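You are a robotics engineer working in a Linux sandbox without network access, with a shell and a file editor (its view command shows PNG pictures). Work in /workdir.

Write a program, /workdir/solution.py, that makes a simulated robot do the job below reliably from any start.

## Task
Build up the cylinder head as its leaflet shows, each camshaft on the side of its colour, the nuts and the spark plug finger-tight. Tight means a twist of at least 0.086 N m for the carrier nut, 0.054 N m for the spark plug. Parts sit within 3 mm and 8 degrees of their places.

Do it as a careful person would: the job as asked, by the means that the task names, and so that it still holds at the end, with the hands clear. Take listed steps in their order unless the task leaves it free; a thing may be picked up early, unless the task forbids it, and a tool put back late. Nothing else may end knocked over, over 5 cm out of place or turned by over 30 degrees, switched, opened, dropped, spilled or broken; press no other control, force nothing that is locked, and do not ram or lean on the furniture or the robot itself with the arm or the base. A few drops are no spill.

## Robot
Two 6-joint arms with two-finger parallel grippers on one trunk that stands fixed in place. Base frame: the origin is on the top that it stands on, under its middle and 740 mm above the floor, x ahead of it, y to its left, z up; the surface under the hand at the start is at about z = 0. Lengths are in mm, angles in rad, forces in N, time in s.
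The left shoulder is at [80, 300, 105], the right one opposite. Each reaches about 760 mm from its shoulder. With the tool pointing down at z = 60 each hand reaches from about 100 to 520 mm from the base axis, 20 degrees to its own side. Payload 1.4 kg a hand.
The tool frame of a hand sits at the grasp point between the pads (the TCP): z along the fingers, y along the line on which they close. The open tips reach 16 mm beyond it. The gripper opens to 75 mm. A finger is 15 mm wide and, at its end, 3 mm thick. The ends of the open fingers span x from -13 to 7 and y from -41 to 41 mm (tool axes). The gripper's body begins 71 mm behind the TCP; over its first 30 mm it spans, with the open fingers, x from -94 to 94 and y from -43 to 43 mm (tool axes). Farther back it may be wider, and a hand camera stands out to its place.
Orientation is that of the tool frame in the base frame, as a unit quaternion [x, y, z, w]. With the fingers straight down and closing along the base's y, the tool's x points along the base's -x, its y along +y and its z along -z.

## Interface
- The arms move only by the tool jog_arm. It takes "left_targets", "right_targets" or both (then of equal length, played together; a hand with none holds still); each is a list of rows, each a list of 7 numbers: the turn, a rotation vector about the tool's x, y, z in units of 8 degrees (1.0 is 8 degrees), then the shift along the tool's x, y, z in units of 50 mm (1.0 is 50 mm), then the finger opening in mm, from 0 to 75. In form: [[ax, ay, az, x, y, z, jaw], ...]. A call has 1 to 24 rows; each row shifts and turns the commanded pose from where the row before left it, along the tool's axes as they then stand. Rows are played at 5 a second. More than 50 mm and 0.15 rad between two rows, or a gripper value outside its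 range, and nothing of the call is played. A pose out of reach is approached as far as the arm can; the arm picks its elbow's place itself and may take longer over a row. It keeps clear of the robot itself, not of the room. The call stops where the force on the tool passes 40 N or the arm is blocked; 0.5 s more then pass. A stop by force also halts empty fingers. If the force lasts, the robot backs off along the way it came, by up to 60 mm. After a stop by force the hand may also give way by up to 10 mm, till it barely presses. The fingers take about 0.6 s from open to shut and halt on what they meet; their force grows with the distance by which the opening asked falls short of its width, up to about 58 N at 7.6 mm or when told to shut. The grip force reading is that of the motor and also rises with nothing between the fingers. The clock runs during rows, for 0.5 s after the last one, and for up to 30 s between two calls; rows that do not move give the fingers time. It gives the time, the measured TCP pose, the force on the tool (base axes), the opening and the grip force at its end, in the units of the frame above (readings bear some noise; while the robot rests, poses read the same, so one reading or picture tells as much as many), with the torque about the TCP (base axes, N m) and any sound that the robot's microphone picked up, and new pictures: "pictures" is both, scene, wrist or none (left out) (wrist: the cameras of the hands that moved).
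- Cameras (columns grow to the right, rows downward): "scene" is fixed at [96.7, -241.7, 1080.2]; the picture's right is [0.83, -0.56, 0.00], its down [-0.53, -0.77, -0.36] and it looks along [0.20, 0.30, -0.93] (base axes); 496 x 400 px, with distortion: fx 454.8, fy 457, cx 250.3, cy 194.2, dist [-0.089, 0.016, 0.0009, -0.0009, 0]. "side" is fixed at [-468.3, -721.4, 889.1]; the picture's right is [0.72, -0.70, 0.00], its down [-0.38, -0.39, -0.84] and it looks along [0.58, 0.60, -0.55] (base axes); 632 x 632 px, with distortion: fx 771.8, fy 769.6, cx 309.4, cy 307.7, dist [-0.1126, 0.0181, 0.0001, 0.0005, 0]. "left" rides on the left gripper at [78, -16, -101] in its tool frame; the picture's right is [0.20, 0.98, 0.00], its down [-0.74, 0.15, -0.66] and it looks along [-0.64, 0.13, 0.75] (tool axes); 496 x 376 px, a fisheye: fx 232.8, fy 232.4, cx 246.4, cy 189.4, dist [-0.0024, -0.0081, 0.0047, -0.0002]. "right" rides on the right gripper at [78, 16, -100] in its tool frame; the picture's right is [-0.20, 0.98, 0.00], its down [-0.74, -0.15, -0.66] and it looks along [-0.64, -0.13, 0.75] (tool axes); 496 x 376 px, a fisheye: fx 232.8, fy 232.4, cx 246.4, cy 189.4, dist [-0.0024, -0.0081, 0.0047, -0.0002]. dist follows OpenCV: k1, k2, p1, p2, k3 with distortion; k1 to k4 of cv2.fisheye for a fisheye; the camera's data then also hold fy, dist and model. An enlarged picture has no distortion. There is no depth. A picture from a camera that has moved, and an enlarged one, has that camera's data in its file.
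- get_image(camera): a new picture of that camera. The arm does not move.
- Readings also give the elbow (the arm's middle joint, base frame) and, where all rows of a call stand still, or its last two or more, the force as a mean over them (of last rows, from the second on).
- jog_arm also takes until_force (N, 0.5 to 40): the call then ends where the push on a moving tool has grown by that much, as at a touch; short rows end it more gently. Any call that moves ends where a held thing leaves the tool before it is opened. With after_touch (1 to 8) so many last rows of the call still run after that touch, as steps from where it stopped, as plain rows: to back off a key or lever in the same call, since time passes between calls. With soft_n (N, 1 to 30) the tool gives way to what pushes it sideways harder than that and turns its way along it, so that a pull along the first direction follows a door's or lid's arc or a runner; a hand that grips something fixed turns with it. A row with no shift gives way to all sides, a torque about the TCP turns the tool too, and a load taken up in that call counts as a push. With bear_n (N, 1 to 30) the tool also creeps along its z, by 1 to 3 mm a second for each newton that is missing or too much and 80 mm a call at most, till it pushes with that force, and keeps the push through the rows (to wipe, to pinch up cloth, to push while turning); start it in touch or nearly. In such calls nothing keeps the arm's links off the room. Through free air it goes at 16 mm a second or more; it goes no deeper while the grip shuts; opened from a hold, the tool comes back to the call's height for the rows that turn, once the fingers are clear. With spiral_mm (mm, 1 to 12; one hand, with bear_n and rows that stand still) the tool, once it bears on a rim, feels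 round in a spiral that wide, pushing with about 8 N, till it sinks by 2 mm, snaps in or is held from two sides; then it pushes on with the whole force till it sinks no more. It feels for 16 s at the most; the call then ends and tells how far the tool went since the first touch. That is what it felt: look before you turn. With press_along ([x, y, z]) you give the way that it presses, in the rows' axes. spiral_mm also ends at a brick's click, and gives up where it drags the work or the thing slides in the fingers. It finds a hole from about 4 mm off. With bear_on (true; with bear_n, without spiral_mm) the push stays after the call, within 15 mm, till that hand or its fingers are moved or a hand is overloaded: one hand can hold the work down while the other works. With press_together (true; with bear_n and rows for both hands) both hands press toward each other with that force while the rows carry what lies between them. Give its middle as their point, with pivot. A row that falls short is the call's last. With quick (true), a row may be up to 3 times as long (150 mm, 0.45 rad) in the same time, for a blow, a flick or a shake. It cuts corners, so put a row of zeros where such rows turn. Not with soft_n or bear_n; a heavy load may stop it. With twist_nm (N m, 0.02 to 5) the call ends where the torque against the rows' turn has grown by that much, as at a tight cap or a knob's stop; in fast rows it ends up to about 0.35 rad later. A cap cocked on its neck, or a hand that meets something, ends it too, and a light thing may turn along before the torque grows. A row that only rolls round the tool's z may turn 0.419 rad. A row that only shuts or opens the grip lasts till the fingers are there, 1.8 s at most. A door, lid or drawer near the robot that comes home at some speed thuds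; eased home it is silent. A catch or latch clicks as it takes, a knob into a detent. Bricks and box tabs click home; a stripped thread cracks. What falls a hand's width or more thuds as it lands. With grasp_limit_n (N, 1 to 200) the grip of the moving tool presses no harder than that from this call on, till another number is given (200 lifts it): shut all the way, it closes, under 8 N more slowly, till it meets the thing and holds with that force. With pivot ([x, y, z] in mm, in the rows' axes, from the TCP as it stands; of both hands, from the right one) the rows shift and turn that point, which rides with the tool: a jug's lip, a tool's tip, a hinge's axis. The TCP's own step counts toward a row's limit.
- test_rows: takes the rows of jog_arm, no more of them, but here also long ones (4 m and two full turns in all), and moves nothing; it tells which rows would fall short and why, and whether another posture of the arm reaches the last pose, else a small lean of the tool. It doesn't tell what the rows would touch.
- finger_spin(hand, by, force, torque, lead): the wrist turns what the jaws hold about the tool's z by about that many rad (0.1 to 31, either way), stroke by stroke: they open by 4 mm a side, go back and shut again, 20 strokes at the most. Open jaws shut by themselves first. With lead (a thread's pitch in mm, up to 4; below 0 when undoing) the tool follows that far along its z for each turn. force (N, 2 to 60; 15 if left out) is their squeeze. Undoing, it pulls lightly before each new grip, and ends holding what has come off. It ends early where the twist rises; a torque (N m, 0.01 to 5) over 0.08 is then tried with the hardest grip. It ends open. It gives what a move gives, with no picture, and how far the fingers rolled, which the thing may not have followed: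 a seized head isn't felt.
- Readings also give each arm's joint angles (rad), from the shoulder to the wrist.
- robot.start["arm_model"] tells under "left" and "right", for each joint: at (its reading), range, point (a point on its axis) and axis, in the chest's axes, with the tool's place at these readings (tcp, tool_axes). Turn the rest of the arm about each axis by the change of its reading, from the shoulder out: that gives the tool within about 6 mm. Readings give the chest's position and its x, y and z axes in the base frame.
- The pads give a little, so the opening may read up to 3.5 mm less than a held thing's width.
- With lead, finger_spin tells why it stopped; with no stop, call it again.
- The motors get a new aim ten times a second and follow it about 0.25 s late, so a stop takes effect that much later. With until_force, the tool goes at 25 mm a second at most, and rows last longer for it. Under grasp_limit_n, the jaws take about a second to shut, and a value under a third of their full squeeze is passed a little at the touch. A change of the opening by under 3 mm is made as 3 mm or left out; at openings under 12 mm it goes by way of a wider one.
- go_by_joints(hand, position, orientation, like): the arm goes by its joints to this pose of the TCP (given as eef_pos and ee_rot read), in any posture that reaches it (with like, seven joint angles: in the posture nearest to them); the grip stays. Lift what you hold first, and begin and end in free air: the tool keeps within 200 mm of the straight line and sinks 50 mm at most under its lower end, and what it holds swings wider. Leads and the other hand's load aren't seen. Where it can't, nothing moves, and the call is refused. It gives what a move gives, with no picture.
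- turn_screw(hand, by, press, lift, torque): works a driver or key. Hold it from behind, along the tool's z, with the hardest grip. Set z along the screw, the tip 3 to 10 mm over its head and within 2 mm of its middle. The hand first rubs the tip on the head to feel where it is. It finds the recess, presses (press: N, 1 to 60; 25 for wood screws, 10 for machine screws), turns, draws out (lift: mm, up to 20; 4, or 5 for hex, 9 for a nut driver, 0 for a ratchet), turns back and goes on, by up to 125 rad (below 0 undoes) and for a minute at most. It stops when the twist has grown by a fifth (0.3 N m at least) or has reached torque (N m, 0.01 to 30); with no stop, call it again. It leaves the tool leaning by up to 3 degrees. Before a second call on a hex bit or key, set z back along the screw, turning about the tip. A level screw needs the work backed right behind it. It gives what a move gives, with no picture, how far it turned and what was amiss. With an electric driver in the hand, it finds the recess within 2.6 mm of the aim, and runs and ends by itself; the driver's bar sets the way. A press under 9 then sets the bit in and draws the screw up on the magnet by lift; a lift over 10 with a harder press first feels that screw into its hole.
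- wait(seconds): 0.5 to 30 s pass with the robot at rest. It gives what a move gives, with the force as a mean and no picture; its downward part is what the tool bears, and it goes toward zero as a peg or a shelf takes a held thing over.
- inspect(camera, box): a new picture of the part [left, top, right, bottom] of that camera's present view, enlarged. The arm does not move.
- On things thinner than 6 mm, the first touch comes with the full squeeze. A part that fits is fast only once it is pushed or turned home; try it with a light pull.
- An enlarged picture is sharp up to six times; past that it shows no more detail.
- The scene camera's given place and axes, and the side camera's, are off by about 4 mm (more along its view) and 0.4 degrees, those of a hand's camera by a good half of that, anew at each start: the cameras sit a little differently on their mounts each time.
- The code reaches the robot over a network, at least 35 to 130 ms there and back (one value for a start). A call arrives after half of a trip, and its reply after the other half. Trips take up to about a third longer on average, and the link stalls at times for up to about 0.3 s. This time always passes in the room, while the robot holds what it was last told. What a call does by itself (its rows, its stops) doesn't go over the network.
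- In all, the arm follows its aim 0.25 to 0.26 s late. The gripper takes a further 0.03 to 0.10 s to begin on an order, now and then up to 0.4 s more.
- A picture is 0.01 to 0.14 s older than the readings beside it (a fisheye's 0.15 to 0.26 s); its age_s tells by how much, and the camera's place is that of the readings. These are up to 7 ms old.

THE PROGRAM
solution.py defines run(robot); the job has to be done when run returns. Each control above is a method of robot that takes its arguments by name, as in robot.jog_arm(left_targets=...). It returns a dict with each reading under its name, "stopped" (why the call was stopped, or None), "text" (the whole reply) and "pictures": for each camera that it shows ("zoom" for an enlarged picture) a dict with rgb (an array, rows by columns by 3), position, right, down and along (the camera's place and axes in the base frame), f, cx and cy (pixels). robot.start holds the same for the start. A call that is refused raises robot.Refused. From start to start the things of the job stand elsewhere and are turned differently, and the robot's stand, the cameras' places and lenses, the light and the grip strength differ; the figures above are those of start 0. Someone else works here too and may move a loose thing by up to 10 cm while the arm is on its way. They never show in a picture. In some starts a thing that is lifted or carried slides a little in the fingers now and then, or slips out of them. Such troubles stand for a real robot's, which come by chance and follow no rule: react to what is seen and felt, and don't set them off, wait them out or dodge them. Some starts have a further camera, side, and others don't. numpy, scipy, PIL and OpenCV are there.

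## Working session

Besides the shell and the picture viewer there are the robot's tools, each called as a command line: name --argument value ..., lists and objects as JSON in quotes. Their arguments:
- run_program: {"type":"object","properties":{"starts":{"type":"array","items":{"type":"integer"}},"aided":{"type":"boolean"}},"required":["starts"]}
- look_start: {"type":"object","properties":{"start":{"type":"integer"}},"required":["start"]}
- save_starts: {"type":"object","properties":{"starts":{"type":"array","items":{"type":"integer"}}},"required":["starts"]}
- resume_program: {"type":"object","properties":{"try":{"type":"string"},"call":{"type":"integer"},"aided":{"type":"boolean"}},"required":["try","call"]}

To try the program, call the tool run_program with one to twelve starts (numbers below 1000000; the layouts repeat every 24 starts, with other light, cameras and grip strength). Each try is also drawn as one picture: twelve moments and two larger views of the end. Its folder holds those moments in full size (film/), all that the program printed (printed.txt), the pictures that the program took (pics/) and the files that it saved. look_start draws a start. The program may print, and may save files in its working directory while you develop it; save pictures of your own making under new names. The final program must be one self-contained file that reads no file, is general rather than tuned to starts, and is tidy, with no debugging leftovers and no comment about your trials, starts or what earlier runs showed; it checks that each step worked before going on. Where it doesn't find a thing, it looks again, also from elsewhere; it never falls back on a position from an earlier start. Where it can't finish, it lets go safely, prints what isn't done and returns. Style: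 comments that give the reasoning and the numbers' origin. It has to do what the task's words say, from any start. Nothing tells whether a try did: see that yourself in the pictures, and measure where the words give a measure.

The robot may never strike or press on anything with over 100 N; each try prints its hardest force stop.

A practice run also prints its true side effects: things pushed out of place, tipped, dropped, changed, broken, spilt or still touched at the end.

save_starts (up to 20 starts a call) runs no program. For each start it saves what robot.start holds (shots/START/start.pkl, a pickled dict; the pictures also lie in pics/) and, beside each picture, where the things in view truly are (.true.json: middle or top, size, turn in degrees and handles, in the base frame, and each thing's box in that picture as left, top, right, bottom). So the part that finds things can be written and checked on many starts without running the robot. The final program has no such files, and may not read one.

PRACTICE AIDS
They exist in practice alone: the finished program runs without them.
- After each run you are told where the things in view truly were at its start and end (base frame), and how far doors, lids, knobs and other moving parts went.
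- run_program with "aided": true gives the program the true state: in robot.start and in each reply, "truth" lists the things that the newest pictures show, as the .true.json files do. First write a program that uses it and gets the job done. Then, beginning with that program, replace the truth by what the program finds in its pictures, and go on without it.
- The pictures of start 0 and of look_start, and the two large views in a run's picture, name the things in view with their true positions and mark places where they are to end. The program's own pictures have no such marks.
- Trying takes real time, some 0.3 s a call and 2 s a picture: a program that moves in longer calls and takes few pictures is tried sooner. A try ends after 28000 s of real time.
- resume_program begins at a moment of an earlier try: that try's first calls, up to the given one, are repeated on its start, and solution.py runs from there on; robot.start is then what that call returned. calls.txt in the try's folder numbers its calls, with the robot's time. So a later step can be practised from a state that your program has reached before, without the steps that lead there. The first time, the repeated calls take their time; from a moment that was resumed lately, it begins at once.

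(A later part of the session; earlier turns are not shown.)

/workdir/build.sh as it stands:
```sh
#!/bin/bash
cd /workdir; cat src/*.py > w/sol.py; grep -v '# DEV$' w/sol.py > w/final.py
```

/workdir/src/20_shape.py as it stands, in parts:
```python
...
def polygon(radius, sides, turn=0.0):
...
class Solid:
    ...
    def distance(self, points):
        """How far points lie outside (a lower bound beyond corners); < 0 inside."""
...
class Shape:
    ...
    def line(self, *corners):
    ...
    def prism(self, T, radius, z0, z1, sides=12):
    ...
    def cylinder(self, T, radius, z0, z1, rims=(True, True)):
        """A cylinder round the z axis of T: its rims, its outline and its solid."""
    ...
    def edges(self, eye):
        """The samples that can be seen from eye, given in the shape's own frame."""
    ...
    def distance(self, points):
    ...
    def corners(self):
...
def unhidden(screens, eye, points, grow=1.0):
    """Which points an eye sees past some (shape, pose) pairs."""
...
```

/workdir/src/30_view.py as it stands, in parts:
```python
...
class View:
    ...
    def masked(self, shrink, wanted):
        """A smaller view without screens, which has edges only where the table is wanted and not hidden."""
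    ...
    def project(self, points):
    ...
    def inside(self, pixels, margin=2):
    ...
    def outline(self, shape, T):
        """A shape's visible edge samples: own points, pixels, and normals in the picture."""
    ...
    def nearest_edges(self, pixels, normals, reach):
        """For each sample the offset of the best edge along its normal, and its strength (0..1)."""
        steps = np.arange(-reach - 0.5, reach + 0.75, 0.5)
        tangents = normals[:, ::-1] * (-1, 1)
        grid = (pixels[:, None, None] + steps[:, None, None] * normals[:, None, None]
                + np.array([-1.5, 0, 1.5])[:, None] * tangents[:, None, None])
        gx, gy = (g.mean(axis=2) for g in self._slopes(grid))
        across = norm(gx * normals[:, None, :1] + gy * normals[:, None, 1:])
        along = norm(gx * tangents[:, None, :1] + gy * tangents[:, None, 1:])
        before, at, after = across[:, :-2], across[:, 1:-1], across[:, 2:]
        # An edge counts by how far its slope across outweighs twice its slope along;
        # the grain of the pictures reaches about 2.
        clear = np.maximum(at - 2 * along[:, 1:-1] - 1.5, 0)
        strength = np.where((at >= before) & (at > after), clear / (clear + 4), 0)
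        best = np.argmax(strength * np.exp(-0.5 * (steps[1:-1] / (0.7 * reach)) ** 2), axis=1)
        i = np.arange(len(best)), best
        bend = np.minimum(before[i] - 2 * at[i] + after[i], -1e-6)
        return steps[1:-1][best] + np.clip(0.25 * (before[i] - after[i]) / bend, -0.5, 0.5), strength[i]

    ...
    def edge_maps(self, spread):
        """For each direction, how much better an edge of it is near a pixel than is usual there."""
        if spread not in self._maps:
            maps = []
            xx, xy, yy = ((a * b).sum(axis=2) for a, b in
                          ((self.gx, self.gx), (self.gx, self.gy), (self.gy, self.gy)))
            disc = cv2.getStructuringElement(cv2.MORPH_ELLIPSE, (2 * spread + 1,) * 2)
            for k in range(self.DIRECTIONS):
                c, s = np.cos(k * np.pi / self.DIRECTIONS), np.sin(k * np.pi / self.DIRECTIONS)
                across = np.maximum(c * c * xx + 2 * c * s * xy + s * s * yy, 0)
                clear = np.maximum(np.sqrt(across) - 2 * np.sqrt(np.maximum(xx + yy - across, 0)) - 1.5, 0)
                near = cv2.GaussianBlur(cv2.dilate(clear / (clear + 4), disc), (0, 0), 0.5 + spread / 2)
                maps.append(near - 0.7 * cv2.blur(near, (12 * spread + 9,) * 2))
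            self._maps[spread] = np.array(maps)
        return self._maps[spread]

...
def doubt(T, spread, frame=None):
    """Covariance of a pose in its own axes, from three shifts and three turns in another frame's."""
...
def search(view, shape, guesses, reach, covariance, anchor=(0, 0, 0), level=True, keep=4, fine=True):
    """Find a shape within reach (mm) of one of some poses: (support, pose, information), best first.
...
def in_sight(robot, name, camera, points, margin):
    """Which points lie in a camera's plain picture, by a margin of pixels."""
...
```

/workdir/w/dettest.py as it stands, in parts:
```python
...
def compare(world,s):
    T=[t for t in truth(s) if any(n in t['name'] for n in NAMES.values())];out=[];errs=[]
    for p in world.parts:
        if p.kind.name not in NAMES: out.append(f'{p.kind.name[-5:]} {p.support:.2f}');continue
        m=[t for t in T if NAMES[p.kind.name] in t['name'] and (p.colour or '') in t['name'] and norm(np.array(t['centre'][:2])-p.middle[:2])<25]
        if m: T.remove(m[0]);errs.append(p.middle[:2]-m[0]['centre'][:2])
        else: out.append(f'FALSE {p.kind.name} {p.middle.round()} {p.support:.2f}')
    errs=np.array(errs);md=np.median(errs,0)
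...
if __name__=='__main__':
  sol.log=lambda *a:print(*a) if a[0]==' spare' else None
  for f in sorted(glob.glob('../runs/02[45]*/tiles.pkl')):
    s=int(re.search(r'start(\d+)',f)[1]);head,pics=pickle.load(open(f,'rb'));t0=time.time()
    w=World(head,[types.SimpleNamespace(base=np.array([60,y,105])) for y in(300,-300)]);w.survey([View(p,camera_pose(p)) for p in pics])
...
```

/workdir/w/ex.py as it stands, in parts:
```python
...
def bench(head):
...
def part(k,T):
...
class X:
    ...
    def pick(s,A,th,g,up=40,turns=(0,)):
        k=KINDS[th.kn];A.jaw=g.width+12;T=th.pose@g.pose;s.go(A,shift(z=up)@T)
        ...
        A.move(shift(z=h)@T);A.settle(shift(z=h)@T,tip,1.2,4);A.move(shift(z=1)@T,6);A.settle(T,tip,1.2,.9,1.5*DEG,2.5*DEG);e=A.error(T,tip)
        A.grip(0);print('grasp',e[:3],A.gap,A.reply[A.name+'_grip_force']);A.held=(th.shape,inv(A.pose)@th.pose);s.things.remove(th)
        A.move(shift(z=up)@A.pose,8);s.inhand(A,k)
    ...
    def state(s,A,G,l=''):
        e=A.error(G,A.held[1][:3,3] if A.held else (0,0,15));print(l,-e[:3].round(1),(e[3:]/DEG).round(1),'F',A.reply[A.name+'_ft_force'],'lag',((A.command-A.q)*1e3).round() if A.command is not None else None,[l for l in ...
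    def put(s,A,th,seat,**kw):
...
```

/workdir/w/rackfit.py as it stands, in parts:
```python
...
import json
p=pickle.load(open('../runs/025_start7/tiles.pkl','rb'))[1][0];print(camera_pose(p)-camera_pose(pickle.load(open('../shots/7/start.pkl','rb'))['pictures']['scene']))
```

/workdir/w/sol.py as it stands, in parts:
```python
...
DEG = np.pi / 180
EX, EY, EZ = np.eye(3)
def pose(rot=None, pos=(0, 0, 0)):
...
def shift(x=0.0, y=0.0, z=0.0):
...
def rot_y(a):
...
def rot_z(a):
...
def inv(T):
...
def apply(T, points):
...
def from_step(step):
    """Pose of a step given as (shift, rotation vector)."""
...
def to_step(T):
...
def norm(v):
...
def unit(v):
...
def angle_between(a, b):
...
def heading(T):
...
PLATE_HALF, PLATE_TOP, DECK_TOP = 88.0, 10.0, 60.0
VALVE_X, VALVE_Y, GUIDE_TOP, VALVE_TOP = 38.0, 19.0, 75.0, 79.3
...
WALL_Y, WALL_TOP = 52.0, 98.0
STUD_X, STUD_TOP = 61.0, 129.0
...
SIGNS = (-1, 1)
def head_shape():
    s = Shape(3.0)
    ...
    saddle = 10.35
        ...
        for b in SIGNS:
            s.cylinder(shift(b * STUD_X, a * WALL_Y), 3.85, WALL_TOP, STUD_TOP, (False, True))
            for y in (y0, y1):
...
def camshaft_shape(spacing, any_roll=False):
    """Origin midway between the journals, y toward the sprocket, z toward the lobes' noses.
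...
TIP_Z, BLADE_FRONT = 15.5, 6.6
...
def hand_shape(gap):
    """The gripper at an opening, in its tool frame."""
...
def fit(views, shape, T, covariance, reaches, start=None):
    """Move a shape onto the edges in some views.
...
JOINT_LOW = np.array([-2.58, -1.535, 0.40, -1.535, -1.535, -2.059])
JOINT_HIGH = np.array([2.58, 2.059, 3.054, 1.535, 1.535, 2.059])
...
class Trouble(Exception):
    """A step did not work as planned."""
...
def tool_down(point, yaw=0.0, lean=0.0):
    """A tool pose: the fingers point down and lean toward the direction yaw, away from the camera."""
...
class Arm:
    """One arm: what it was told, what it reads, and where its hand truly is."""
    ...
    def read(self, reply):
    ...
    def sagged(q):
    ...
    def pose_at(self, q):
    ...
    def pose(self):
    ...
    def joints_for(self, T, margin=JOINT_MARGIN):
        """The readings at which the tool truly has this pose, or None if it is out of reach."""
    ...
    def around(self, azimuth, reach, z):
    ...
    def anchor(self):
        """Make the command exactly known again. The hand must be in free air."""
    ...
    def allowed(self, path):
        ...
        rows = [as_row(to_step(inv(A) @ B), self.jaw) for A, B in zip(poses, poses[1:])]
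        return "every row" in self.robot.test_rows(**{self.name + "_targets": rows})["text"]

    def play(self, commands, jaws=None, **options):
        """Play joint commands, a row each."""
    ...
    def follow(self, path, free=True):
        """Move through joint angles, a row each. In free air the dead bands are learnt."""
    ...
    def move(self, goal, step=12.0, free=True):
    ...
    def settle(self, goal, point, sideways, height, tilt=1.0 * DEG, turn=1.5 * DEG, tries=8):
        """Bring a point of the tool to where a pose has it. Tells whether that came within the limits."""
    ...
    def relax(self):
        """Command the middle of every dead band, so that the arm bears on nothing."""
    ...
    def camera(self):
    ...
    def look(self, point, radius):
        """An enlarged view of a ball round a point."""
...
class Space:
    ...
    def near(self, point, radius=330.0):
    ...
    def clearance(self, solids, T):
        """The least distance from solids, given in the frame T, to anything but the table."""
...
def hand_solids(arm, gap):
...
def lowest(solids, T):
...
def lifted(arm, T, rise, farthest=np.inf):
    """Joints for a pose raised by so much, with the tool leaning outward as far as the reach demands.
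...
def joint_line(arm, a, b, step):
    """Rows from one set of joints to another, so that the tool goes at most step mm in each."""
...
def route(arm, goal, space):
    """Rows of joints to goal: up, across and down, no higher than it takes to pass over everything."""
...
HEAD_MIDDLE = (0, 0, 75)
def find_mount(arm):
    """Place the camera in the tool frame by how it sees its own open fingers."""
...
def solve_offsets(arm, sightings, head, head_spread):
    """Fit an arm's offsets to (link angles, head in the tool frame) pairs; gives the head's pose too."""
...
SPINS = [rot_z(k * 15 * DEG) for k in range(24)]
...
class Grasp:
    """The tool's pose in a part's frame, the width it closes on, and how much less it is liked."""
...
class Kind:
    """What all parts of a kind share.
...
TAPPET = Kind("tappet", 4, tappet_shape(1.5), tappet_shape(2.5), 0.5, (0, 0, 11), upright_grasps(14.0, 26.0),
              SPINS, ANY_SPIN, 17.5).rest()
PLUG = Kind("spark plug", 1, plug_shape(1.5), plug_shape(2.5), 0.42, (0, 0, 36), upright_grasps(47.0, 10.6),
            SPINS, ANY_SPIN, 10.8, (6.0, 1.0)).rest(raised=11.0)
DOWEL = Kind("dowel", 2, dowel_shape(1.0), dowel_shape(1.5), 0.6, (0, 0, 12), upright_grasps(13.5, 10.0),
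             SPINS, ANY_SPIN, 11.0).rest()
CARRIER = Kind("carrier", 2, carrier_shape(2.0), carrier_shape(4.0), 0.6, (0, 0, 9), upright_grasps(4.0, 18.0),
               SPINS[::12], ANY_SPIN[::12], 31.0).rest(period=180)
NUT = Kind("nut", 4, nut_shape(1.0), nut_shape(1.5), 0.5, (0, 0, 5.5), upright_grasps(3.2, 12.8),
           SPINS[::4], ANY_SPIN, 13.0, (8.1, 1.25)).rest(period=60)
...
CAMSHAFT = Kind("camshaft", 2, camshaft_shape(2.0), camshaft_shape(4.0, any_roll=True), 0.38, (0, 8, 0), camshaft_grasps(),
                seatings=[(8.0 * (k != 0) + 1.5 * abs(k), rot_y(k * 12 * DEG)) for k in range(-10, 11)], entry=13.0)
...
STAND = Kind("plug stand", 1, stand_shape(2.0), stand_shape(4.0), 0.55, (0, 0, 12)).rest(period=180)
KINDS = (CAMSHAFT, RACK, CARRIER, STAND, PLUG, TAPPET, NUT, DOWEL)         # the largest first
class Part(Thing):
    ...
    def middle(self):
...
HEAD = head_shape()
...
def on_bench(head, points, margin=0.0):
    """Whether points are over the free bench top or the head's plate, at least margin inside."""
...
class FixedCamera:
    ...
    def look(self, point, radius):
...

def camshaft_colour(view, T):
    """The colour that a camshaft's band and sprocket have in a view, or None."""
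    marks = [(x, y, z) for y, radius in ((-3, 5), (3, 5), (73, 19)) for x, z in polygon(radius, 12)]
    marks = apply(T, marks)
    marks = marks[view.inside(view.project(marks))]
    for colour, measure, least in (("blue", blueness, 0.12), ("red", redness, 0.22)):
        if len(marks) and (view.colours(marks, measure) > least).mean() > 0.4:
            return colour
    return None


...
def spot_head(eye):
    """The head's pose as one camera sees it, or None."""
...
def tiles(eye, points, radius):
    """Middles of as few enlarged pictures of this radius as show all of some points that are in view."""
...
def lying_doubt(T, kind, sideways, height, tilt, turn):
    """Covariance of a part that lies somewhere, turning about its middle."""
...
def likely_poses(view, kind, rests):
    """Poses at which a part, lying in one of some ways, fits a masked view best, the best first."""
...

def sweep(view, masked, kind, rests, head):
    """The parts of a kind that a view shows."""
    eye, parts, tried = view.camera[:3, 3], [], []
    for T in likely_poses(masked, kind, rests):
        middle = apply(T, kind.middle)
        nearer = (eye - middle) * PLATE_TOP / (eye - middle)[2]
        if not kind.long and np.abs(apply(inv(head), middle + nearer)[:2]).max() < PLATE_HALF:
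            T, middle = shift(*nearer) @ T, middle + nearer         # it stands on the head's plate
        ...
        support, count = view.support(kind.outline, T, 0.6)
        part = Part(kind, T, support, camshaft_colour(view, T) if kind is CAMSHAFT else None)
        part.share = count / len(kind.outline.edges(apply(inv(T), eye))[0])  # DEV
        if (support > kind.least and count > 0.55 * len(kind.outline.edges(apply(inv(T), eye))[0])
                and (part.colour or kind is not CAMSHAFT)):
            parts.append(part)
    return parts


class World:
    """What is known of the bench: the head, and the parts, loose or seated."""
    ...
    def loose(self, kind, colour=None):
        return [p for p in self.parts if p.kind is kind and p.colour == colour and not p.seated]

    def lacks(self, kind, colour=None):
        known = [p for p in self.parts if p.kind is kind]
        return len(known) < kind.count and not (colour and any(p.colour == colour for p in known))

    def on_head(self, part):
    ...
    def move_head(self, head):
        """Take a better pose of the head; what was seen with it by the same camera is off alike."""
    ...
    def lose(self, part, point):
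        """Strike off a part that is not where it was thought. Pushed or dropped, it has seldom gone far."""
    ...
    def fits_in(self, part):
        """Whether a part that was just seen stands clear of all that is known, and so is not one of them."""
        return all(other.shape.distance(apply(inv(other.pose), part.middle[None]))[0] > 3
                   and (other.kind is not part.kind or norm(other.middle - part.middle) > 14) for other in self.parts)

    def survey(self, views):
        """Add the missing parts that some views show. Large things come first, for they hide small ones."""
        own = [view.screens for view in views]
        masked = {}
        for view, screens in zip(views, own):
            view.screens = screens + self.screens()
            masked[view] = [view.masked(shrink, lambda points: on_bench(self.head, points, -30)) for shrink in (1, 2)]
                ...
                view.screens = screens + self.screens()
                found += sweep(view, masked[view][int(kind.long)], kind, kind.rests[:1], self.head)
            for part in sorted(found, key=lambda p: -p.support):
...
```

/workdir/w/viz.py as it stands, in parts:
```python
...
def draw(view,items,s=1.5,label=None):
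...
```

```bash
cd /workdir && cat > w/ed.py <<'E'
def sub(f,a,b,n=1):
    f='/workdir/src/'+[x for x in __import__('os').listdir('/workdir/src') if x.startswith(f)][0]
    s=open(f).read(); assert s.count(a)>=1,(f,a); assert n==0 or s.count(a)==1,('many',f,a); open(f,'w').write(s.replace(a,b))
E
cd w; python3 - <<'E'
from ed import sub
sub('25','''            s.cylinder(shift(b * STUD_X''','''            s.prism(shift(b * 77, a * 77), 7.5, PLATE_TOP, 16, 6)
            s.cylinder(shift(b * STUD_X''')
sub('60','''def camshaft_colour(view, T):
    """The colour that a camshaft's band and sprocket have in a view, or None."""
    marks = [(x, y, z) for y, radius in ((-3, 5), (3, 5), (73, 19)) for x, z in polygon(radius, 12)]
    marks = apply(T, marks)
    marks = marks[view.inside(view.project(marks))]
    for colour, measure, least in (("blue", blueness, 0.12), ("red", redness, 0.22)):
        if len(marks) and (view.colours(marks, measure) > least).mean() > 0.4:
            return colour
    return None
''','''def yellowness(rgb):
    rgb = np.asarray(rgb, float)
    return (rgb[..., 1] - rgb[..., 2]) / (rgb[..., 1] + rgb[..., 2] + 30)


# Where a part is coloured, and for each colour its measure and the least that this has to be.
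PAINT = {CAMSHAFT: ([(x, y, z) for y, radius in ((-3, 5), (3, 5), (73, 19)) for x, z in polygon(radius, 12)],
                    (("blue", blueness, 0.12), ("red", redness, 0.22))),
         DOWEL: ([(x, y, z) for z in (6, 12, 18) for x, y in polygon(2.5, 6)], (("brass", yellowness, 0.2),))}


def colour_of(view, kind, T):
    """The colour that a part has in a view, if it is one that its kind comes in."""
    marks, colours = PAINT[kind]
    marks = apply(T, marks)
    marks = marks[view.inside(view.project(marks))]
    for colour, measure, least in colours:
        if len(marks): log("  paint", kind.name, T[:3, 3].round(), colour, np.percentile(view.colours(marks, measure), 60))  # DEV
        if len(marks) and (view.colours(marks, measure) > least).mean() > 0.4:
            return colour
    return None
''')
sub('60','''        part = Part(kind, T, support, camshaft_colour(view, T) if kind is CAMSHAFT else None)
        part.share = count / len(kind.outline.edges(apply(inv(T), eye))[0])  # DEV
        if (support > kind.least and count > 0.55 * len(kind.outline.edges(apply(inv(T), eye))[0])
                and (part.colour or kind is not CAMSHAFT)):
            parts.append(part)
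    return parts
''','''        if support > kind.least and count > 0.55 * len(kind.outline.edges(apply(inv(T), eye))[0]):
            parts.append(Part(kind, T, support, colour_of(view, kind, T) if kind in PAINT else None))
            parts[-1].share = count / len(kind.outline.edges(apply(inv(T), eye))[0])  # DEV
    return [part for part in parts if part.colour or kind not in PAINT]
''')
sub('65','''if p.kind is kind and p.colour == colour and not p.seated]''','''if p.kind is kind and colour in (None, p.colour) and not p.seated]''')
sub('65','''        known = [p for p in self.parts if p.kind is kind]
        return len(known) < kind.count and not (colour and any(p.colour == colour for p in known))
''','''        known = [p.colour for p in self.parts if p.kind is kind]
        return len(known) < kind.count and not (kind is CAMSHAFT and colour in known)
''')
sub('65','''        """Whether a part that was just seen stands clear of all that is known, and so is not one of them."""
''','''        """Whether a part that was just seen stands clear of all that is known, and so is not one of them."""
        if part.kind is PLUG and part.pose[2, 2] > 0.9:
            # From above it is just some rings; but it can only stand in one of the stand's bosses.
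            return any(norm(apply(stand.pose, (x, 0, 11))[:2] - part.pose[:2, 3]) < 5
                       for stand in self.loose(STAND) for x in (-38, 0, 38))
''')
E
../build.sh; sed -i "s/if a\[0\]==' spare'/if a[0] in (' spare','  paint') and not SEEN.get((a[0],a[1],str(a[2]\/\/20 if a[0]=='  paint' else a[3]\/\/20),a[3] if a[0]=='  paint' else 0)) and not SEEN.update({(a[0],a[1],str(a[2]\/\/20 if a[0]=='  paint' else a[3]\/\/20),a[3] if a[0]=='  paint' else 0):1})/; s/^NAMES=/SEEN={};NAMES=/" dettest.py; python3 -m cProfile -o /tmp/p.prof dettest.py > /tmp/o.txt; grep -v paint /tmp/o.txt; grep paint /tmp/o.txt | awk '{printf "%s %.2f, ",$(NF-1),$NF}'; python3 -c "
import pstats;pstats.Stats('/tmp/p.prof').sort_stats('cumtime').print_stats(22)" | tail -26 | cut -c1-130
```

```text
 spare spark plug  [498. -76.  47.] 0.755143641283581 0.7794117647058824
 spare tappet  [283. 200.  21.] 0.503604368467765 0.57
0 err [-1.  5.] max 7 [' rest 0.75', 'stand 0.66', 'FALSE dowel [255. -93.  12.] 0.91', 'FALSE dowel [320.   2.  12.] 0.90'] missed [('el pin', 321, -3, 12), ('el pin', 255, -98, 12)] 32 s
2 err [  5. -12.] max 9 [' rest 0.73', 'stand 0.73', 'FALSE dowel [447. 192.  12.] 0.87'] missed [('tappet', 158, 535, 11), ('el pin', 333, 407, 22), ('el pin', 442, 205, 12)] 25 s
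 spare nut  [ 91. 100.   5.] 0.5168385277795974 0.6363636363636364
5 err [-4. 11.] max 2 ['FALSE dowel [466. 330.  12.] 0.87', 'FALSE dowel [147. 215.  12.] 0.81'] missed [('mshaft', 400, 419, 34), ('tappet', 213, 415, 11), ('el pin', 470, 318, 12), ('el pin', 151, 203, 12), ('arrier', 46, 130, 9), ('k plug', 459, -29, 48)] 24 s
 spare spark plug  [484. 141.  47.] 0.766017806050333 0.7108433734939759
8 err [-3. -1.] max 3 [' rest 0.68', 'stand 0.72', 'FALSE dowel [266. 134.  12.] 0.87'] missed [('mshaft', 408, 583, 34), ('mshaft', 142, 580, 18), ('tappet', 129, 415, 11), ('el pin', 267, 134, 12), ('el pin', 414, 477, 12)] 20 s
 spare spark plug  [501. 197.  47.] 0.9049838956784004 0.75
 spare nut  [229. 493.   5.] 0.5344203032856073 1.0
18 err [ 13. -10.] max 7 [' rest 0.78', 'stand 0.65', 'FALSE dowel [247. 347.  12.] 0.89', 'FALSE dowel [489. 326.  12.] 0.85'] missed [('mshaft', 163, 531, 18), ('tappet', 95, 626, 11), ('el pin', 476, 335, 12), ('el pin', 235, 358, 12)] 21 s
 spare spark plug  [ 477. -119.   47.] 0.8601669004890696 0.8412698412698413
 spare nut  [510.  15.   5.] 0.5202308843901166 1.0
22 err [-7. -1.] max 4 [' rest 0.81', 'stand 0.91', 'FALSE dowel [ 410. -142.   12.] 0.95', 'FALSE dowel [508.  14.  12.] 0.93'] missed [('el pin', 417, -140, 12), ('el pin', 515, 15, 12)] 34 s
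7 err [ 3. -1.] max 5 [' rest 0.80', 'stand 0.68', 'FALSE dowel [ 255. -186.   12.] 0.91', 'FALSE dowel [ 562. -207.   12.] 0.90'] missed [('el pin', 560, -204, 12), ('el pin', 253, -185, 12), ('k plug', 473, -172, 48)] 36 s
blue -0.29, red 0.32, blue 0.22, blue -0.37, red 0.38, brass 0.08, brass 0.22, brass 0.30, brass 0.11, brass 0.08, blue -0.23, red 0.33, blue 0.21, blue 0.21, brass 0.41, brass 0.13, brass 0.14, brass 0.04, brass 0.04, brass 0.04, brass 0.14, blue -0.17, red 0.27, blue -0.12, red 0.07, brass 0.43, brass 0.42, brass 0.42, brass -0.09, blue -0.04, red 0.02, brass 0.40, brass -0.09, brass -0.08, blue 0.29, brass 0.11, brass 0.09, brass 0.10, brass 0.30, brass 0.35, brass 0.08, blue -0.22, red 0.33, blue 0.30, brass 0.29, brass 0.10, brass 0.09, brass 0.10, brass 0.11, brass 0.02, brass 0.30, brass 0.02, brass 0.08, brass 0.08, brass 0.10, brass 0.10, blue -0.40, red 0.38, blue 0.29, blue -0.40, red 0.38, brass 0.08, brass 0.36, brass 0.10, brass 0.03, brass 0.07, brass 0.36, 
   ncalls  tottime  percall  cumtime  percall filename:lineno(function)
    512/1    0.004    0.000  192.361  192.361 {built-in method builtins.exec}
        1    0.015    0.015  192.361  192.361 dettest.py:1(<module>)
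        7    0.010    0.001  191.569   27.367 /workdir/w/sol.py:1460(survey)
      560    0.082    0.000  188.380    0.336 /workdir/w/sol.py:1379(sweep)
      560    0.281    0.001  137.223    0.245 /workdir/w/sol.py:1351(likely_poses)
    20098  106.726    0.005  135.131    0.007 /workdir/w/sol.py:553(slide)
    35742    1.071    0.000   52.934    0.001 /workdir/w/sol.py:494(outline)
     2859    1.436    0.001   41.438    0.014 /workdir/w/sol.py:586(fit)
   187165    2.331    0.000   38.581    0.000 /workdir/w/sol.py:199(hides)
   602646   17.005    0.000   32.883    0.000 /workdir/w/sol.py:122(hides)
    36703    2.580    0.000   29.788    0.001 /workdir/w/sol.py:183(edges)
    38936    0.040    0.000   23.963    0.001 /workdir/w/sol.py:491(unhidden)
    38936    0.352    0.000   23.923    0.001 /workdir/w/sol.py:231(unhidden)
  2652154   23.631    0.000   23.631    0.000 {method 'reduce' of 'numpy.ufunc' objects}
    15639    3.116    0.000   11.364    0.001 /workdir/w/sol.py:509(nearest_edges)
   662266    0.259    0.000    8.316    0.000 {method 'max' of 'numpy.ndarray' objects}
   608196    0.213    0.000    7.887    0.000 {method 'min' of 'numpy.ndarray' objects}
  1053629    0.694    0.000    6.851    0.000 /workdir/w/sol.py:63(norm)
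     2859    0.024    0.000    6.398    0.002 /workdir/w/sol.py:528(support)
```

```bash
cd /workdir/w; python3 - <<'E'
from ed import sub
sub('30','''c, s = np.cos(k * np.pi / self.DIRECTIONS), np.sin(k * np.pi / self.DIRECTIONS)''','''c, s = math.cos(k * np.pi / self.DIRECTIONS), math.sin(k * np.pi / self.DIRECTIONS)''')
sub('60','''def sweep(view, masked, kind, rests, head):
    """The parts of a kind that a view shows."""
    eye, parts, tried = view.camera[:3, 3], [], []
    for T in likely_poses(masked, kind, rests):
''','''def sweep(view, kind, guesses, head):
    """The parts of a kind that a view shows at or near some poses."""
    eye, parts, tried = view.camera[:3, 3], [], []
    for T in guesses:
''')
sub('65','''        if part.kind is PLUG and part.pose[2, 2] > 0.9:
            # From above it is just some rings; but it can only stand in one of the stand's bosses.
            return any(norm(apply(stand.pose, (x, 0, 11))[:2] - part.pose[:2, 3]) < 5
                       for stand in self.loose(STAND) for x in (-38, 0, 38))
''','')
sub('65','''        return all(other.shape.distance(apply(inv(other.pose), part.middle[None]))[0] > 3
                   and (other.kind is not part.kind or norm(other.middle - part.middle) > 14) for other in self.parts)
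''','''        return all(other.shape.distance(apply(inv(other.pose), part.middle[None]))[0] > 3
                   and (other.kind is not part.kind or norm(other.middle - part.middle) > 14) for other in self.parts)

    def guesses(self, masked, kind):
        if kind is PLUG:
            # From above it is just some rings; but it can only stand in one of the stand's bosses.
            return [stand.pose @ shift(x, 0, 11) for stand in self.loose(STAND) for x in (-38, 0, 38)]
        return likely_poses(masked[int(kind.long)], kind, kind.rests[:1])
''')
sub('65','''sweep(view, masked[view][int(kind.long)], kind, kind.rests[:1], self.head)''','''sweep(view, kind, self.guesses(masked[view], kind), self.head)''')
sub('60','''        if not kind.long and np.abs(apply(inv(head), middle + nearer)[:2]).max() < PLATE_HALF:''','''        if not kind.long and kind is not PLUG and np.abs(apply(inv(head), middle + nearer)[:2]).max() < PLATE_HALF:''')
E
../build.sh; sed -i "s/(p.colour or '') in/(p.colour or '').replace('brass','') in/" dettest.py; python3 dettest.py | grep -v paint
```

```text
 spare tappet  [283. 200.  21.] 0.503604368467765 0.57
0 err [-1.  5.] max 6 [' rest 0.75', 'stand 0.66'] missed [] 25 s
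2 err [  4. -12.] max 10 [' rest 0.73', 'stand 0.73'] missed [('tappet', 158, 535, 11), ('el pin', 333, 407, 22)] 18 s
 spare nut  [ 91. 100.   5.] 0.5168385277795974 0.6363636363636364
5 err [-4. 11.] max 2 [] missed [('mshaft', 400, 419, 34), ('tappet', 213, 415, 11), ('arrier', 46, 130, 9), ('k plug', 459, -29, 48)] 19 s
8 err [-3. -1.] max 3 [' rest 0.68', 'stand 0.72'] missed [('mshaft', 408, 583, 34), ('mshaft', 142, 580, 18), ('tappet', 129, 415, 11), ('el pin', 414, 477, 12)] 15 s
 spare nut  [229. 493.   5.] 0.5344203032856073 1.0
18 err [ 13. -10.] max 7 [' rest 0.78', 'stand 0.65'] missed [('mshaft', 163, 531, 18), ('tappet', 95, 626, 11)] 14 s
 spare nut  [510.  15.   5.] 0.5202308843901166 1.0
22 err [-7. -1.] max 4 [' rest 0.81', 'stand 0.91'] missed [] 22 s
7 err [ 3. -1.] max 5 [' rest 0.80', 'stand 0.68'] missed [] 24 s
```

```bash
cd /workdir && cat > src/70_plan.py <<'E'


# ---------------------------------------------------------------------------
# Planning: which hand takes a part, how, and where it puts it. A part that no
# one grasp brings to its seat is set down on the way and taken afresh.
# ---------------------------------------------------------------------------
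TIPS = np.array([0, 0, TIP_Z])
RELAY_COST = 7.0                                  # a plain move from table to seat costs about 4
# Strokes of the wrist on a thread, in steps of SPINS, and what each costs. A nut's flats come
# round every 60 degrees; for the first stroke alone, less will do.
STROKES = {8: 0.0, 4: 3.0}
FIRST_STROKES = {8: 0.0, 4: 1.5, 2: 4.0, 0: 8.0}


def overhead(kind, place, T):
    """How far the tool has to rise from a grasp for its tips to be well over the part."""
    return min(apply(place, kind.shape.corners)[:, 2].max() - apply(T, TIPS)[2] + 7, 34.0)


def hover(kind, place, T):
    """Where the hand first looks at a part that it is to take with the tool at T."""
    return shift(z=overhead(kind, place, T)) @ T @ shift(z=-25)


class Station:
    """One way for a hand to be at a site: its grasp, the part's pose, and the jaws' opening."""

    def __init__(self, cost, site, arm, grasp, place, opening, stroke=0.0):
        self.cost, self.site, self.arm, self.grasp = cost, site, arm, grasp
        self.place, self.opening, self.stroke = place, opening, stroke
        self.vetted = False

    def allowed(self):
        """Whether the robot lets the hand be here, and 5 mm nearer to itself; asked only close to it."""
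        arm, T = self.arm, self.place @ self.grasp.pose
        away = min(T[:2, 3], T[:2, 3] - arm.base[:2], key=norm)
        if norm(away) > 260:
            return True
        gate = lifted(arm, tool_down(arm.around(arm.azimuth(T[:3, 3]), 260, 120), arm.azimuth(T[:3, 3])), 0)
        high, low, nearer = (arm.joints_for(P, 0.02) for P in
                             (hover(self.site.kind, self.place, T), T, shift(*(-5 * unit(away))) @ T))
        if any(q is None for q in (gate, high, low, nearer)):
            return False
        return arm.allowed([*np.linspace(arm.q, gate, 9)[1:], *np.linspace(gate, high, 7)[1:], low, nearer])


class Site:
    """Where a part is taken or put, as the (cost, pose) pairs that it may have there."""

    def __init__(self, world, part, places, taking, rise=20.0, strokes=None):
        self.kind, self.places, self.taking, self.rise, self.strokes = part.kind, places, taking, rise, strokes
        self.space = world.space(part).near(places[0][1][:3, 3])
        self.screens = world.screens(part)
        self._stations = {}

    def rate(self, arm, grasp, place):
        """The cost and the jaws' opening for one pose of the part; the cost is infinite if it can't be."""
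        T = place @ grasp.pose
        if T[2, 2] > -0.5:
            return np.inf, 0
        poses = [T, shift(z=max(self.rise, overhead(self.kind, place, T))) @ T]
        poses += [hover(self.kind, place, T)] * self.taking
        joints = [arm.joints_for(P) for P in poses]
        if any(q is None for q in joints):
            return np.inf, 0
        best = np.inf, 0
        # Reaching down over a part, the fingers want 6 mm a side; at a pinch, or to let go, 3.5 do.
        for slack, cost in ((6.0, 0.0), (3.5, 2.0)) if self.taking and not self.strokes else ((3.5, 0.0),):
            solids = hand_solids(arm, grasp.width + 2 * slack)
            room = min(min(self.space.clearance(solids, P), lowest(solids[-3:], P) - 3) for P in poses[::2])
            if room > 0.8 and lowest(solids, T) > 1.5:
                best = min(best, (cost + 5 / room, grasp.width + 2 * slack))
            if best[0] < 2:
                break
        if best[0] == np.inf:
            return best
        spare = np.minimum(joints - JOINT_LOW, JOINT_HIGH - joints).min()
        # Far out, each joint's error counts for more.
        cost = best[0] + 0.12 / spare + 0.15 * abs(joints[0][5]) + 3 * (1 + T[2, 2]) + (arm.reach(T[:3, 3]) / 450) ** 4
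        if self.taking:
            marks = apply(place, self.kind.shape.corners[::len(self.kind.shape.corners) // 11])
            cost += 5 * (1 - unhidden(self.screens, (poses[2] @ arm.mount)[:3, 3], marks, -1.0).mean())
        return cost, best[1]

    def stations(self, arm, grasp):
        """All ways to be here with a grasp, the best first."""
        if (arm, grasp) not in self._stations:
            rated = [self.rate(arm, grasp, place) for _, place in self.places]
            found = []
            for k, (extra, place) in enumerate(self.places):
                # On a thread the places are the SPINS, and a stroke runs clockwise through them.
                for steps, more in (self.strokes or {0: 0.0}).items():
                    cost = extra + more + np.mean([rated[k - n][0] for n in range(steps + 1)])
                    if cost < np.inf:
                        found.append(Station(cost, self, arm, grasp, place, rated[k][1], steps * 15 * DEG))
            self._stations[arm, grasp] = sorted(found, key=lambda s: s.cost)
        return self._stations[arm, grasp]

    def cost(self, arm, grasp):
        stations = self.stations(arm, grasp)
        return stations[0].cost if stations else np.inf


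def best_station(choices):
    """The best station that the robot allows, of some (other costs, site, arm, grasp); None if there is none."""
    while choices:
        other, site, arm, grasp = min(choices, key=lambda c: c[0] + c[1].cost(c[2], c[3]))
        if other + site.cost(arm, grasp) == np.inf:
            break
        station = site.stations(arm, grasp)[0]
        if station.vetted or station.allowed():
            station.vetted, station.total = True, other + station.cost
            return station
        site.stations(arm, grasp).pop(0)
    return None


class Plan:
    """The ways to bring a part to a seat."""

    def __init__(self, world, arms, part, seat):
        self.world, self.arms, self.part, self.kind = world, arms, part, part.kind
        self.seat = seat
        # The hand's way ends where the thread begins; a plain part falls the last 1.5 mm by itself.
        self.end = self.kind.thread[0] if self.kind.thread else 1.5
        self.goal = Site(world, part, [(cost, seat @ shift(z=self.end) @ turn) for cost, turn in self.kind.seatings],
                         False, self.kind.entry + 6 - self.end, self.kind.thread and FIRST_STROKES)
        self._relays = {}

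    @staticmethod
    def arm_cost(arm):
        """The left arm has the head before it; the right one has to be brought out, and calibrated once."""
        return 0.0 if arm.name == "left" else 1.5 if arm.calibrated else 3.0

    def relays(self, first):
        """Sites on the table where an arm may set the part down, each with the cost from there on."""
        if first in self._relays or self.kind is PLUG:          # the plug does not stand by itself
            return self._relays.get(first, [])
        kind, world, left = self.kind, self.world, self.arms[0]
        rest = kind.rests[0][0]
        if kind is CAMSHAFT:                      # on the table it keeps the roll that it has
            rest = rest @ rot_y(camshaft_roll(self.part.pose))
            rest = shift(z=-apply(rest, kind.shape.corners)[:, 2].min()) @ rest
        seconds = sorted(((grasp.cost + self.arm_cost(arm) + self.goal.cost(arm, grasp), arm, grasp)
                          for arm in self.arms for grasp in kind.grasps if (rest @ grasp.pose)[2, 2] < -0.8),
                         key=lambda s: s[0])[:12 if kind is CAMSHAFT else 4]
        space, spots = world.space(self.part), []
        for spot in sorted(world.places[on_bench(world.head, world.places, 45)] * (1, 1, 0),
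                           key=lambda p: (first.reach(p) - 290) ** 2 + (left.reach(p) - 290) ** 2):
            if (len(spots) < 5 and all(norm(spot - other) > 55 for other in spots) and norm(spot) > 190
                    and min(arm.reach(spot) for arm in self.arms) > 190
                    and norm(space.cloud[:, :2] - spot[:2]).min() > 42):
                spots.append(spot)
        relays = self._relays[first] = []
        for spot, spin in itertools.product(spots, SPINS[::2] if kind.long else SPINS[:1]):
            T = shift(*spot) @ spin @ rest
            if space.clearance(kind.shape.solids, T) > 14 and on_bench(world.head, apply(T, kind.shape.corners)).all():
                places = [(0.0, T @ turn) for turn in (kind.turns if kind.long else SPINS)]
                again = Site(world, self.part, places, True)
                onward = min(cost + again.cost(arm, grasp) for cost, arm, grasp in seconds)
                if onward < np.inf:
                    relays.append((RELAY_COST + onward, Site(world, self.part, places, False)))
        return relays

    def delivery(self, arm, grasp, direct=True):
        """Where to put the part once it is held."""
        station = best_station([(0.0, self.goal, arm, grasp)]) if direct else None
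        if station is None or station.cost > RELAY_COST + 5:
            choices = [(cost, site, arm, grasp) for cost, site in self.relays(arm)]
            station = best_station(choices + [(0.0 if direct else 100.0, self.goal, arm, grasp)])
        if station is None:
            raise Trouble(f"there is nowhere to put the {self.kind.name} as it is held")
        return station

    def taking(self):
        """How to take the part from where it lies."""
        kind, part = self.kind, self.part
        rise = kind.entry + 5 if self.world.on_head(part) else 20.0
        site = Site(self.world, part, [(0.0, part.pose @ turn) for turn in kind.turns], True, rise)
        takes = [(grasp.cost + self.arm_cost(arm), arm, grasp) for arm in self.arms for grasp in kind.grasps
                 if site.stations(arm, grasp)]
        direct = [(cost + self.goal.cost(arm, grasp), site, arm, grasp) for cost, arm, grasp in takes]
        station = best_station(direct)
        if station is None or station.total > RELAY_COST + 8:
            relayed = []
            for first in self.arms:
                own = [(cost, site, arm, grasp) for cost, arm, grasp in takes if arm is first]
                while own and len(relayed) < 6 * (1 + self.arms.index(first)):
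                    best = best_station(own)
                    if best is None:
                        break
                    own = [choice for choice in own if choice[3] is not best.grasp]
                    onward = min([np.inf] + [cost + to.cost(first, best.grasp) for cost, to in self.relays(first)])
                    if onward < np.inf:
                        relayed.append((best.total - best.cost + onward, site, first, best.grasp))
            station = best_station(direct + relayed)
        if station is None:
            raise Trouble(f"no hand can take the {kind.name} where it lies")
        return station

    def screwing(self):
        """How to hold the part, which is on its thread, to turn it home."""
        site = Site(self.world, self.part, [(0.0, self.seat @ spin) for spin in SPINS], True, 20.0, STROKES)
        station = best_station([(grasp.cost + self.arm_cost(arm), site, arm, grasp)
                                for arm in self.arms for grasp in self.kind.grasps])
        if station is None:
            raise Trouble(f"no hand can turn the {self.kind.name}")
        return station
E
cat > src/75_closeup.py <<'E'


# ---------------------------------------------------------------------------
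# Close looks at one part.
# ---------------------------------------------------------------------------
def camshaft_roll(T):
    """How far a camshaft's noses are rolled away from straight up."""
    return math.atan2(-T[2, 0], T[2, 2])


def locate(view, kind, T, reach, height, tilt):
    """A part within reach of where it is thought to lie, turned any way: its support and pose.

    height and tilt are how far these may be off.
    """
    # A round part shows no turn; a nut's is sought in steps, a long part's is known to a few degrees.
    turn = 0.2 if kind is NUT else 0.05 if kind.long else 1e-3

    def covariance(P):
        roll = np.diag([0, 0, 0, 0, 0.2 ** 2 * (kind is CAMSHAFT), 0])
        return lying_doubt(P, kind, 4, height, tilt, turn) + roll

    centre = shift(*apply(T, kind.middle))
    guesses = [centre @ rot_z(a * DEG) @ inv(centre) @ T for a in ((0, -3, 3) if kind.long and reach > 6 else (0,))]
    if kind is NUT:
        guesses = [T @ rot_z(a * DEG) for a in range(-24, 25, 12)]
    if kind is CAMSHAFT and reach > 6:
        axis = search(view, CAMSHAFT_ANY_ROLL, guesses, reach, covariance, kind.middle)[0][1]
        rolls = [axis @ rot_y(a * DEG) for a in range(0, 360, 5)]
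        scores = np.array([view.support(kind.shape, P, 0.5)[0] for P in rolls])
        tops = np.flatnonzero((scores >= np.roll(scores, 1)) & (scores >= np.roll(scores, -1)))
        fits = [fit([view], kind.shape, rolls[k], covariance(rolls[k]), (1.5, 1, 0.6, 0.4, 0.3))[0]
                for k in tops[np.argsort(-scores[tops])[:5]]]
        log("   rolls", [(round(camshaft_roll(P) / DEG), round(view.support(kind.shape, P)[0], 2)) for P in fits])  # DEV
        return max(((view.support(kind.shape, P)[0], P) for P in fits), key=lambda f: f[0])
    return search(view, kind.shape, guesses, reach, covariance, kind.middle)[0][:2]


def locate_held(arm, reach):
    """The held part's support and its pose in the tool frame.

    Between flat pads it can only slide along them and tip about the line on which they close.
    """
    kind, tool = arm.part.kind, arm.pose
    view = arm.look(apply(tool @ arm.hold, kind.middle), kind.radius + reach + 1)
    view.screens = view.screens[:1]
    spread = [2, 0.25, 2, 0.005, 0.06, 0.02 if kind.long else 0.005]
    own = np.diag([0, 0, 0, 0, 0.01 * (kind is CAMSHAFT), 0.01 * (kind is NUT)])
    if kind is CAMSHAFT:                          # a lobe's nose may be on either side of the middle
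        spread[1] = 1.0
    support, T, _ = search(view, kind.shape, [tool @ arm.hold], reach,
                           lambda P: doubt(P, spread, tool @ shift(z=10)) + own, kind.middle, level=False)[0]
    show(view, [(kind.shape, T)], f"held {support:.2f}")  # DEV
    return support, inv(tool) @ T, view.support(kind.shape, tool @ arm.hold)[0]


def offset(part, seat):
    """A part's shift from a seat, in the seat's axes, and its angle to it."""
    rel = inv(seat) @ part.pose
    if part.kind.long:
        return rel[:3, 3], min(norm(to_step(rel @ turn)[3:]) for turn in part.kind.turns)
    return rel[:3, 3], angle_between(rel[:3, 2], EZ)
E
cat > src/80_job.py <<'E'


# ---------------------------------------------------------------------------
# The job.
# ---------------------------------------------------------------------------
# The leaflet's steps in their order: kind, colour, and the seat in the head's frame.
STEPS = ([(TAPPET, None, shift(a * VALVE_X, b * VALVE_Y, 62.0)) for a in (1, -1) for b in SIGNS]
         + [(PLUG, None, shift(z=62.2))]
         + [(DOWEL, None, shift(0, b * WALL_Y, 87.0)) for b in SIGNS]
         + [(CAMSHAFT, "blue", shift(VALVE_X, 0, WALL_TOP)), (CAMSHAFT, "red", shift(-VALVE_X, 0, WALL_TOP))]
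         + [(CARRIER, None, shift(0, b * WALL_Y, WALL_TOP)) for b in SIGNS]
         + [(NUT, None, shift(a * STUD_X, b * WALL_Y, 116.0)) for a, b in ((1, -1), (-1, 1), (1, 1), (-1, -1))])
TUCKED = np.array([0, -0.2, 1.3, 1.45, 0, 0])     # the hand is 300 mm up, over everything on the bench
PARKED = np.array([2.1, 0.2, 1.2, 1.3, 0, 0])     # the left arm, behind the bench and out of the cameras' way
# Turning a free thread, friction shows as up to 0.15 N m. This is over that by more than either
# tightness that the task asks for, and under the 0.4 N m at which the fingers slip.
TIGHT_MOMENT = 0.28


class Job:
    def __init__(self, robot):
        self.robot = robot
        self.arms = [Arm(robot, name) for name in ("left", "right")]
        self.arm = None                           # the one that is out; the other one is parked
        self.eye, self.world = None, None
        self.done = []

    # -- getting about -----------------------------------------------------------------------
    def swing(self, arm, outward):
        """Between the parking place and the tucked pose, high over the bench."""
        side = np.array([1 if arm.name == "left" else -1, 1, 1, 1, 1, 1])
        aside = side * np.r_[1.7, TUCKED[1:]]
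        marks = [aside, TUCKED] if outward else [np.r_[arm.q[0], TUCKED[1:]], aside, side * PARKED]
        arm.follow([q for a, b in zip([arm.q] + marks, marks) for q in joint_line(arm, a, b, 38.0)])

    def park(self):
        arm = self.arm
        if arm:
            arm.bias = np.eye(4)
            arm.follow(route(arm, np.r_[arm.q[0], TUCKED[1:]], self.world.space()))
            self.swing(arm, False)
            self.arm = None

    def use(self, arm):
        if arm is not self.arm:
            self.park()
            self.arm = arm
            self.swing(arm, True)
        if not arm.calibrated:
            self.calibrate()

    def go(self, T):
        arm = self.arm
        arm.bias = np.eye(4)
        q = lifted(arm, T, 0)
        if q is None:
            raise Trouble(f"the {arm.name} arm does not reach so far")
        arm.follow(route(arm, q, self.world.space()))

    def rise(self, by, free=False):
        """Straight up, as far as the arm can."""
        for height in np.arange(by, 0, -4.0):
            if self.arm.line(shift(z=height) @ self.arm.pose):
                return self.arm.move(shift(z=height) @ self.arm.pose, 8.0, free)

    # -- getting to know the place -----------------------------------------------------------
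    def begin(self):
        for arm in self.arms:
            # A hand may start right beside the head, so it first goes straight up.
            start = arm.pose
            arm.follow([q for z in range(15, 130, 15) if (q := lifted(arm, start, z)) is not None] or [arm.q])
            arm.anchor()
            self.swing(arm, False)
        fixed = [FixedCamera(self.robot, name) for name in ("scene", "side") if name in self.robot.start["pictures"]]
        for eye in fixed + self.arms + fixed:
            if eye in self.arms:
                self.swing(eye, True)
            head = spot_head(eye)
            if eye in self.arms:
                self.swing(eye, False)
            if head is not None:
                break
        else:
            raise Trouble("no camera shows the cylinder head")
        self.eye, self.world = eye if eye in fixed else fixed[0], World(head, self.arms)
        self.overview()
        self.use(self.arms[0])
        self.find(lambda: not any(map(self.world.lacks, KINDS)), 12)

    def calibrate(self):
        """Look at the head from four poses that differ in the wrist's roll and pitch."""
        arm, world = self.arm, self.world
        first = not any(other.calibrated for other in self.arms)
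        azimuth, reach = arm.azimuth(world.head[:3, 3]), arm.reach(world.head[:3, 3])
        head, sightings, mounted = world.head, [], False
        # Two spare poses stand in for views that fail.
        for roll, lean, back, z in ((0, 0.15, 60, 168), (1.0, 0.15, 50, 168), (-1.0, 0.15, 50, 168),
                                    (0, 0.6, 130, 135), (0.5, 0.3, 90, 180), (-0.5, 0.3, 90, 180)):
            if len(sightings) == 4:
                break
            try:
                self.go(tool_down(arm.around(azimuth, min(reach - back, 440), z), azimuth + roll, lean))
                mounted = mounted or find_mount(arm)
                view = arm.look(apply(head, HEAD_MIDDLE), 105)
            except Trouble:
                continue
            view.screens += world.screens(head=False)
            tool, rough = arm.pose, len(sightings) < 2
            guesses = [tool @ rot_z(a * DEG) @ inv(tool) @ head for a in (range(-9, 10, 3) if rough else (0,))]
            spread = [8, 8, 8, 0.05, 0.05, 0.05] if rough else [3, 3, 3, 0.015, 0.015, 0.015]
            support, seen, _ = search(view, HEAD, guesses, 25 if rough else 8, lambda T: doubt(T, spread),
                                      HEAD_MIDDLE, False, 6)[0]
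            show(view, [(HEAD, seen)], f"cal {support:.2f}")  # DEV
            log(" cal", arm.name, mounted, support, to_step(inv(head) @ seen) * [1, 1, 1, 57, 57, 57])  # DEV
            if support > 0.6:
                sightings.append((arm.sagged(arm.q), inv(tool) @ seen))
                # The first arm settles where the head is; the second one has to agree with it.
                head = solve_offsets(arm, sightings, world.head, [7, 7, 0.012] if first else [0.3, 0.3, 0.001])
        if len(sightings) < 3:
            raise Trouble(f"the {arm.name} hand's camera does not make out the head")
        if first:
            self.eye.camera = world.move_head(head) @ self.eye.camera
        arm.calibrated = True
        log(" offsets", arm.offsets * 1e3, "head", head[:2, 3], heading(head) / DEG)  # DEV

    def overview(self):
        """Survey the bench with the fixed camera, the arms out of its way."""
        self.park()
        views = [self.eye.look(middle, 150) for middle in tiles(self.eye, self.world.places[::2], 150)]
        self.world.survey([view for view in views if view])

    def vantages(self, places, chances):
        """Poses from which a hand's camera sees some places, as (worth, arm, joints), the best first."""
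        found, space, screens = [], self.world.space(), self.world.screens()
        for arm, out, aside, roll in itertools.product(self.arms, (230, 320, 410, 500), (-0.3, 0, 0.3),
                                                       (0, -0.8, 0.8, -1.5, 1.5)):
            azimuth = arm.azimuth(places.mean(axis=0)) + aside
            q = lifted(arm, tool_down(arm.around(azimuth, out, 160), azimuth + roll, 0.1), 0)
            if q is None or abs(out - arm.reach(places.mean(axis=0))) > 300:
                continue
            T = arm.pose_at(q)
            camera = T @ arm.mount
            seen = in_sight(self.robot, arm.name, camera, places, 25)
            if seen.any() and space.clearance(hand_solids(arm, 75), T) > 18:
                seen &= unhidden(screens + [(hand_shape(round(arm.gap)), T)], camera[:3, 3], places, 6.0)
                worth = chances[seen] @ np.minimum(300 / norm(places[seen] - camera[:3, 3]), 1)
                found.append((worth * (1 - 0.03 * abs(roll)) * (1 if arm is self.arms[0] else 0.5), arm, q))
        return sorted(found, key=lambda f: -f[0])

    def find(self, found, looks):
        """Look about until something is found: where it most likely is, and each time from elsewhere."""
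        used = []
        for count in range(looks):
            if found():
                break
            if count % 12 == 6 and self.done:
                self.overview()
                continue
            places, chances = self.world.likeliest()
            for _, arm, q in [v for v in self.vantages(places, chances)
                              if all(np.abs(v[2] - other).max() > 0.2 for other in used)][:3]:
                used.append(q)
                try:
                    self.use(arm)
                    self.go(arm.pose_at(q))
                    view = arm.look(places.mean(axis=0), 115)
                except Trouble:
                    continue
                log(" look", arm.name, places.mean(axis=0).round(), chances.sum())  # DEV
                self.world.survey([view])
                show(view, [(p.kind.outline, p.pose) for p in self.world.parts], "find")  # DEV
                break
            self.world.discount(places)
        return found()

    # -- close looks -------------------------------------------------------------------------
    def register(self, point, radius, reach=0):
        """Look at the head, and take it that the hand is off by as much as the head seems to be."""
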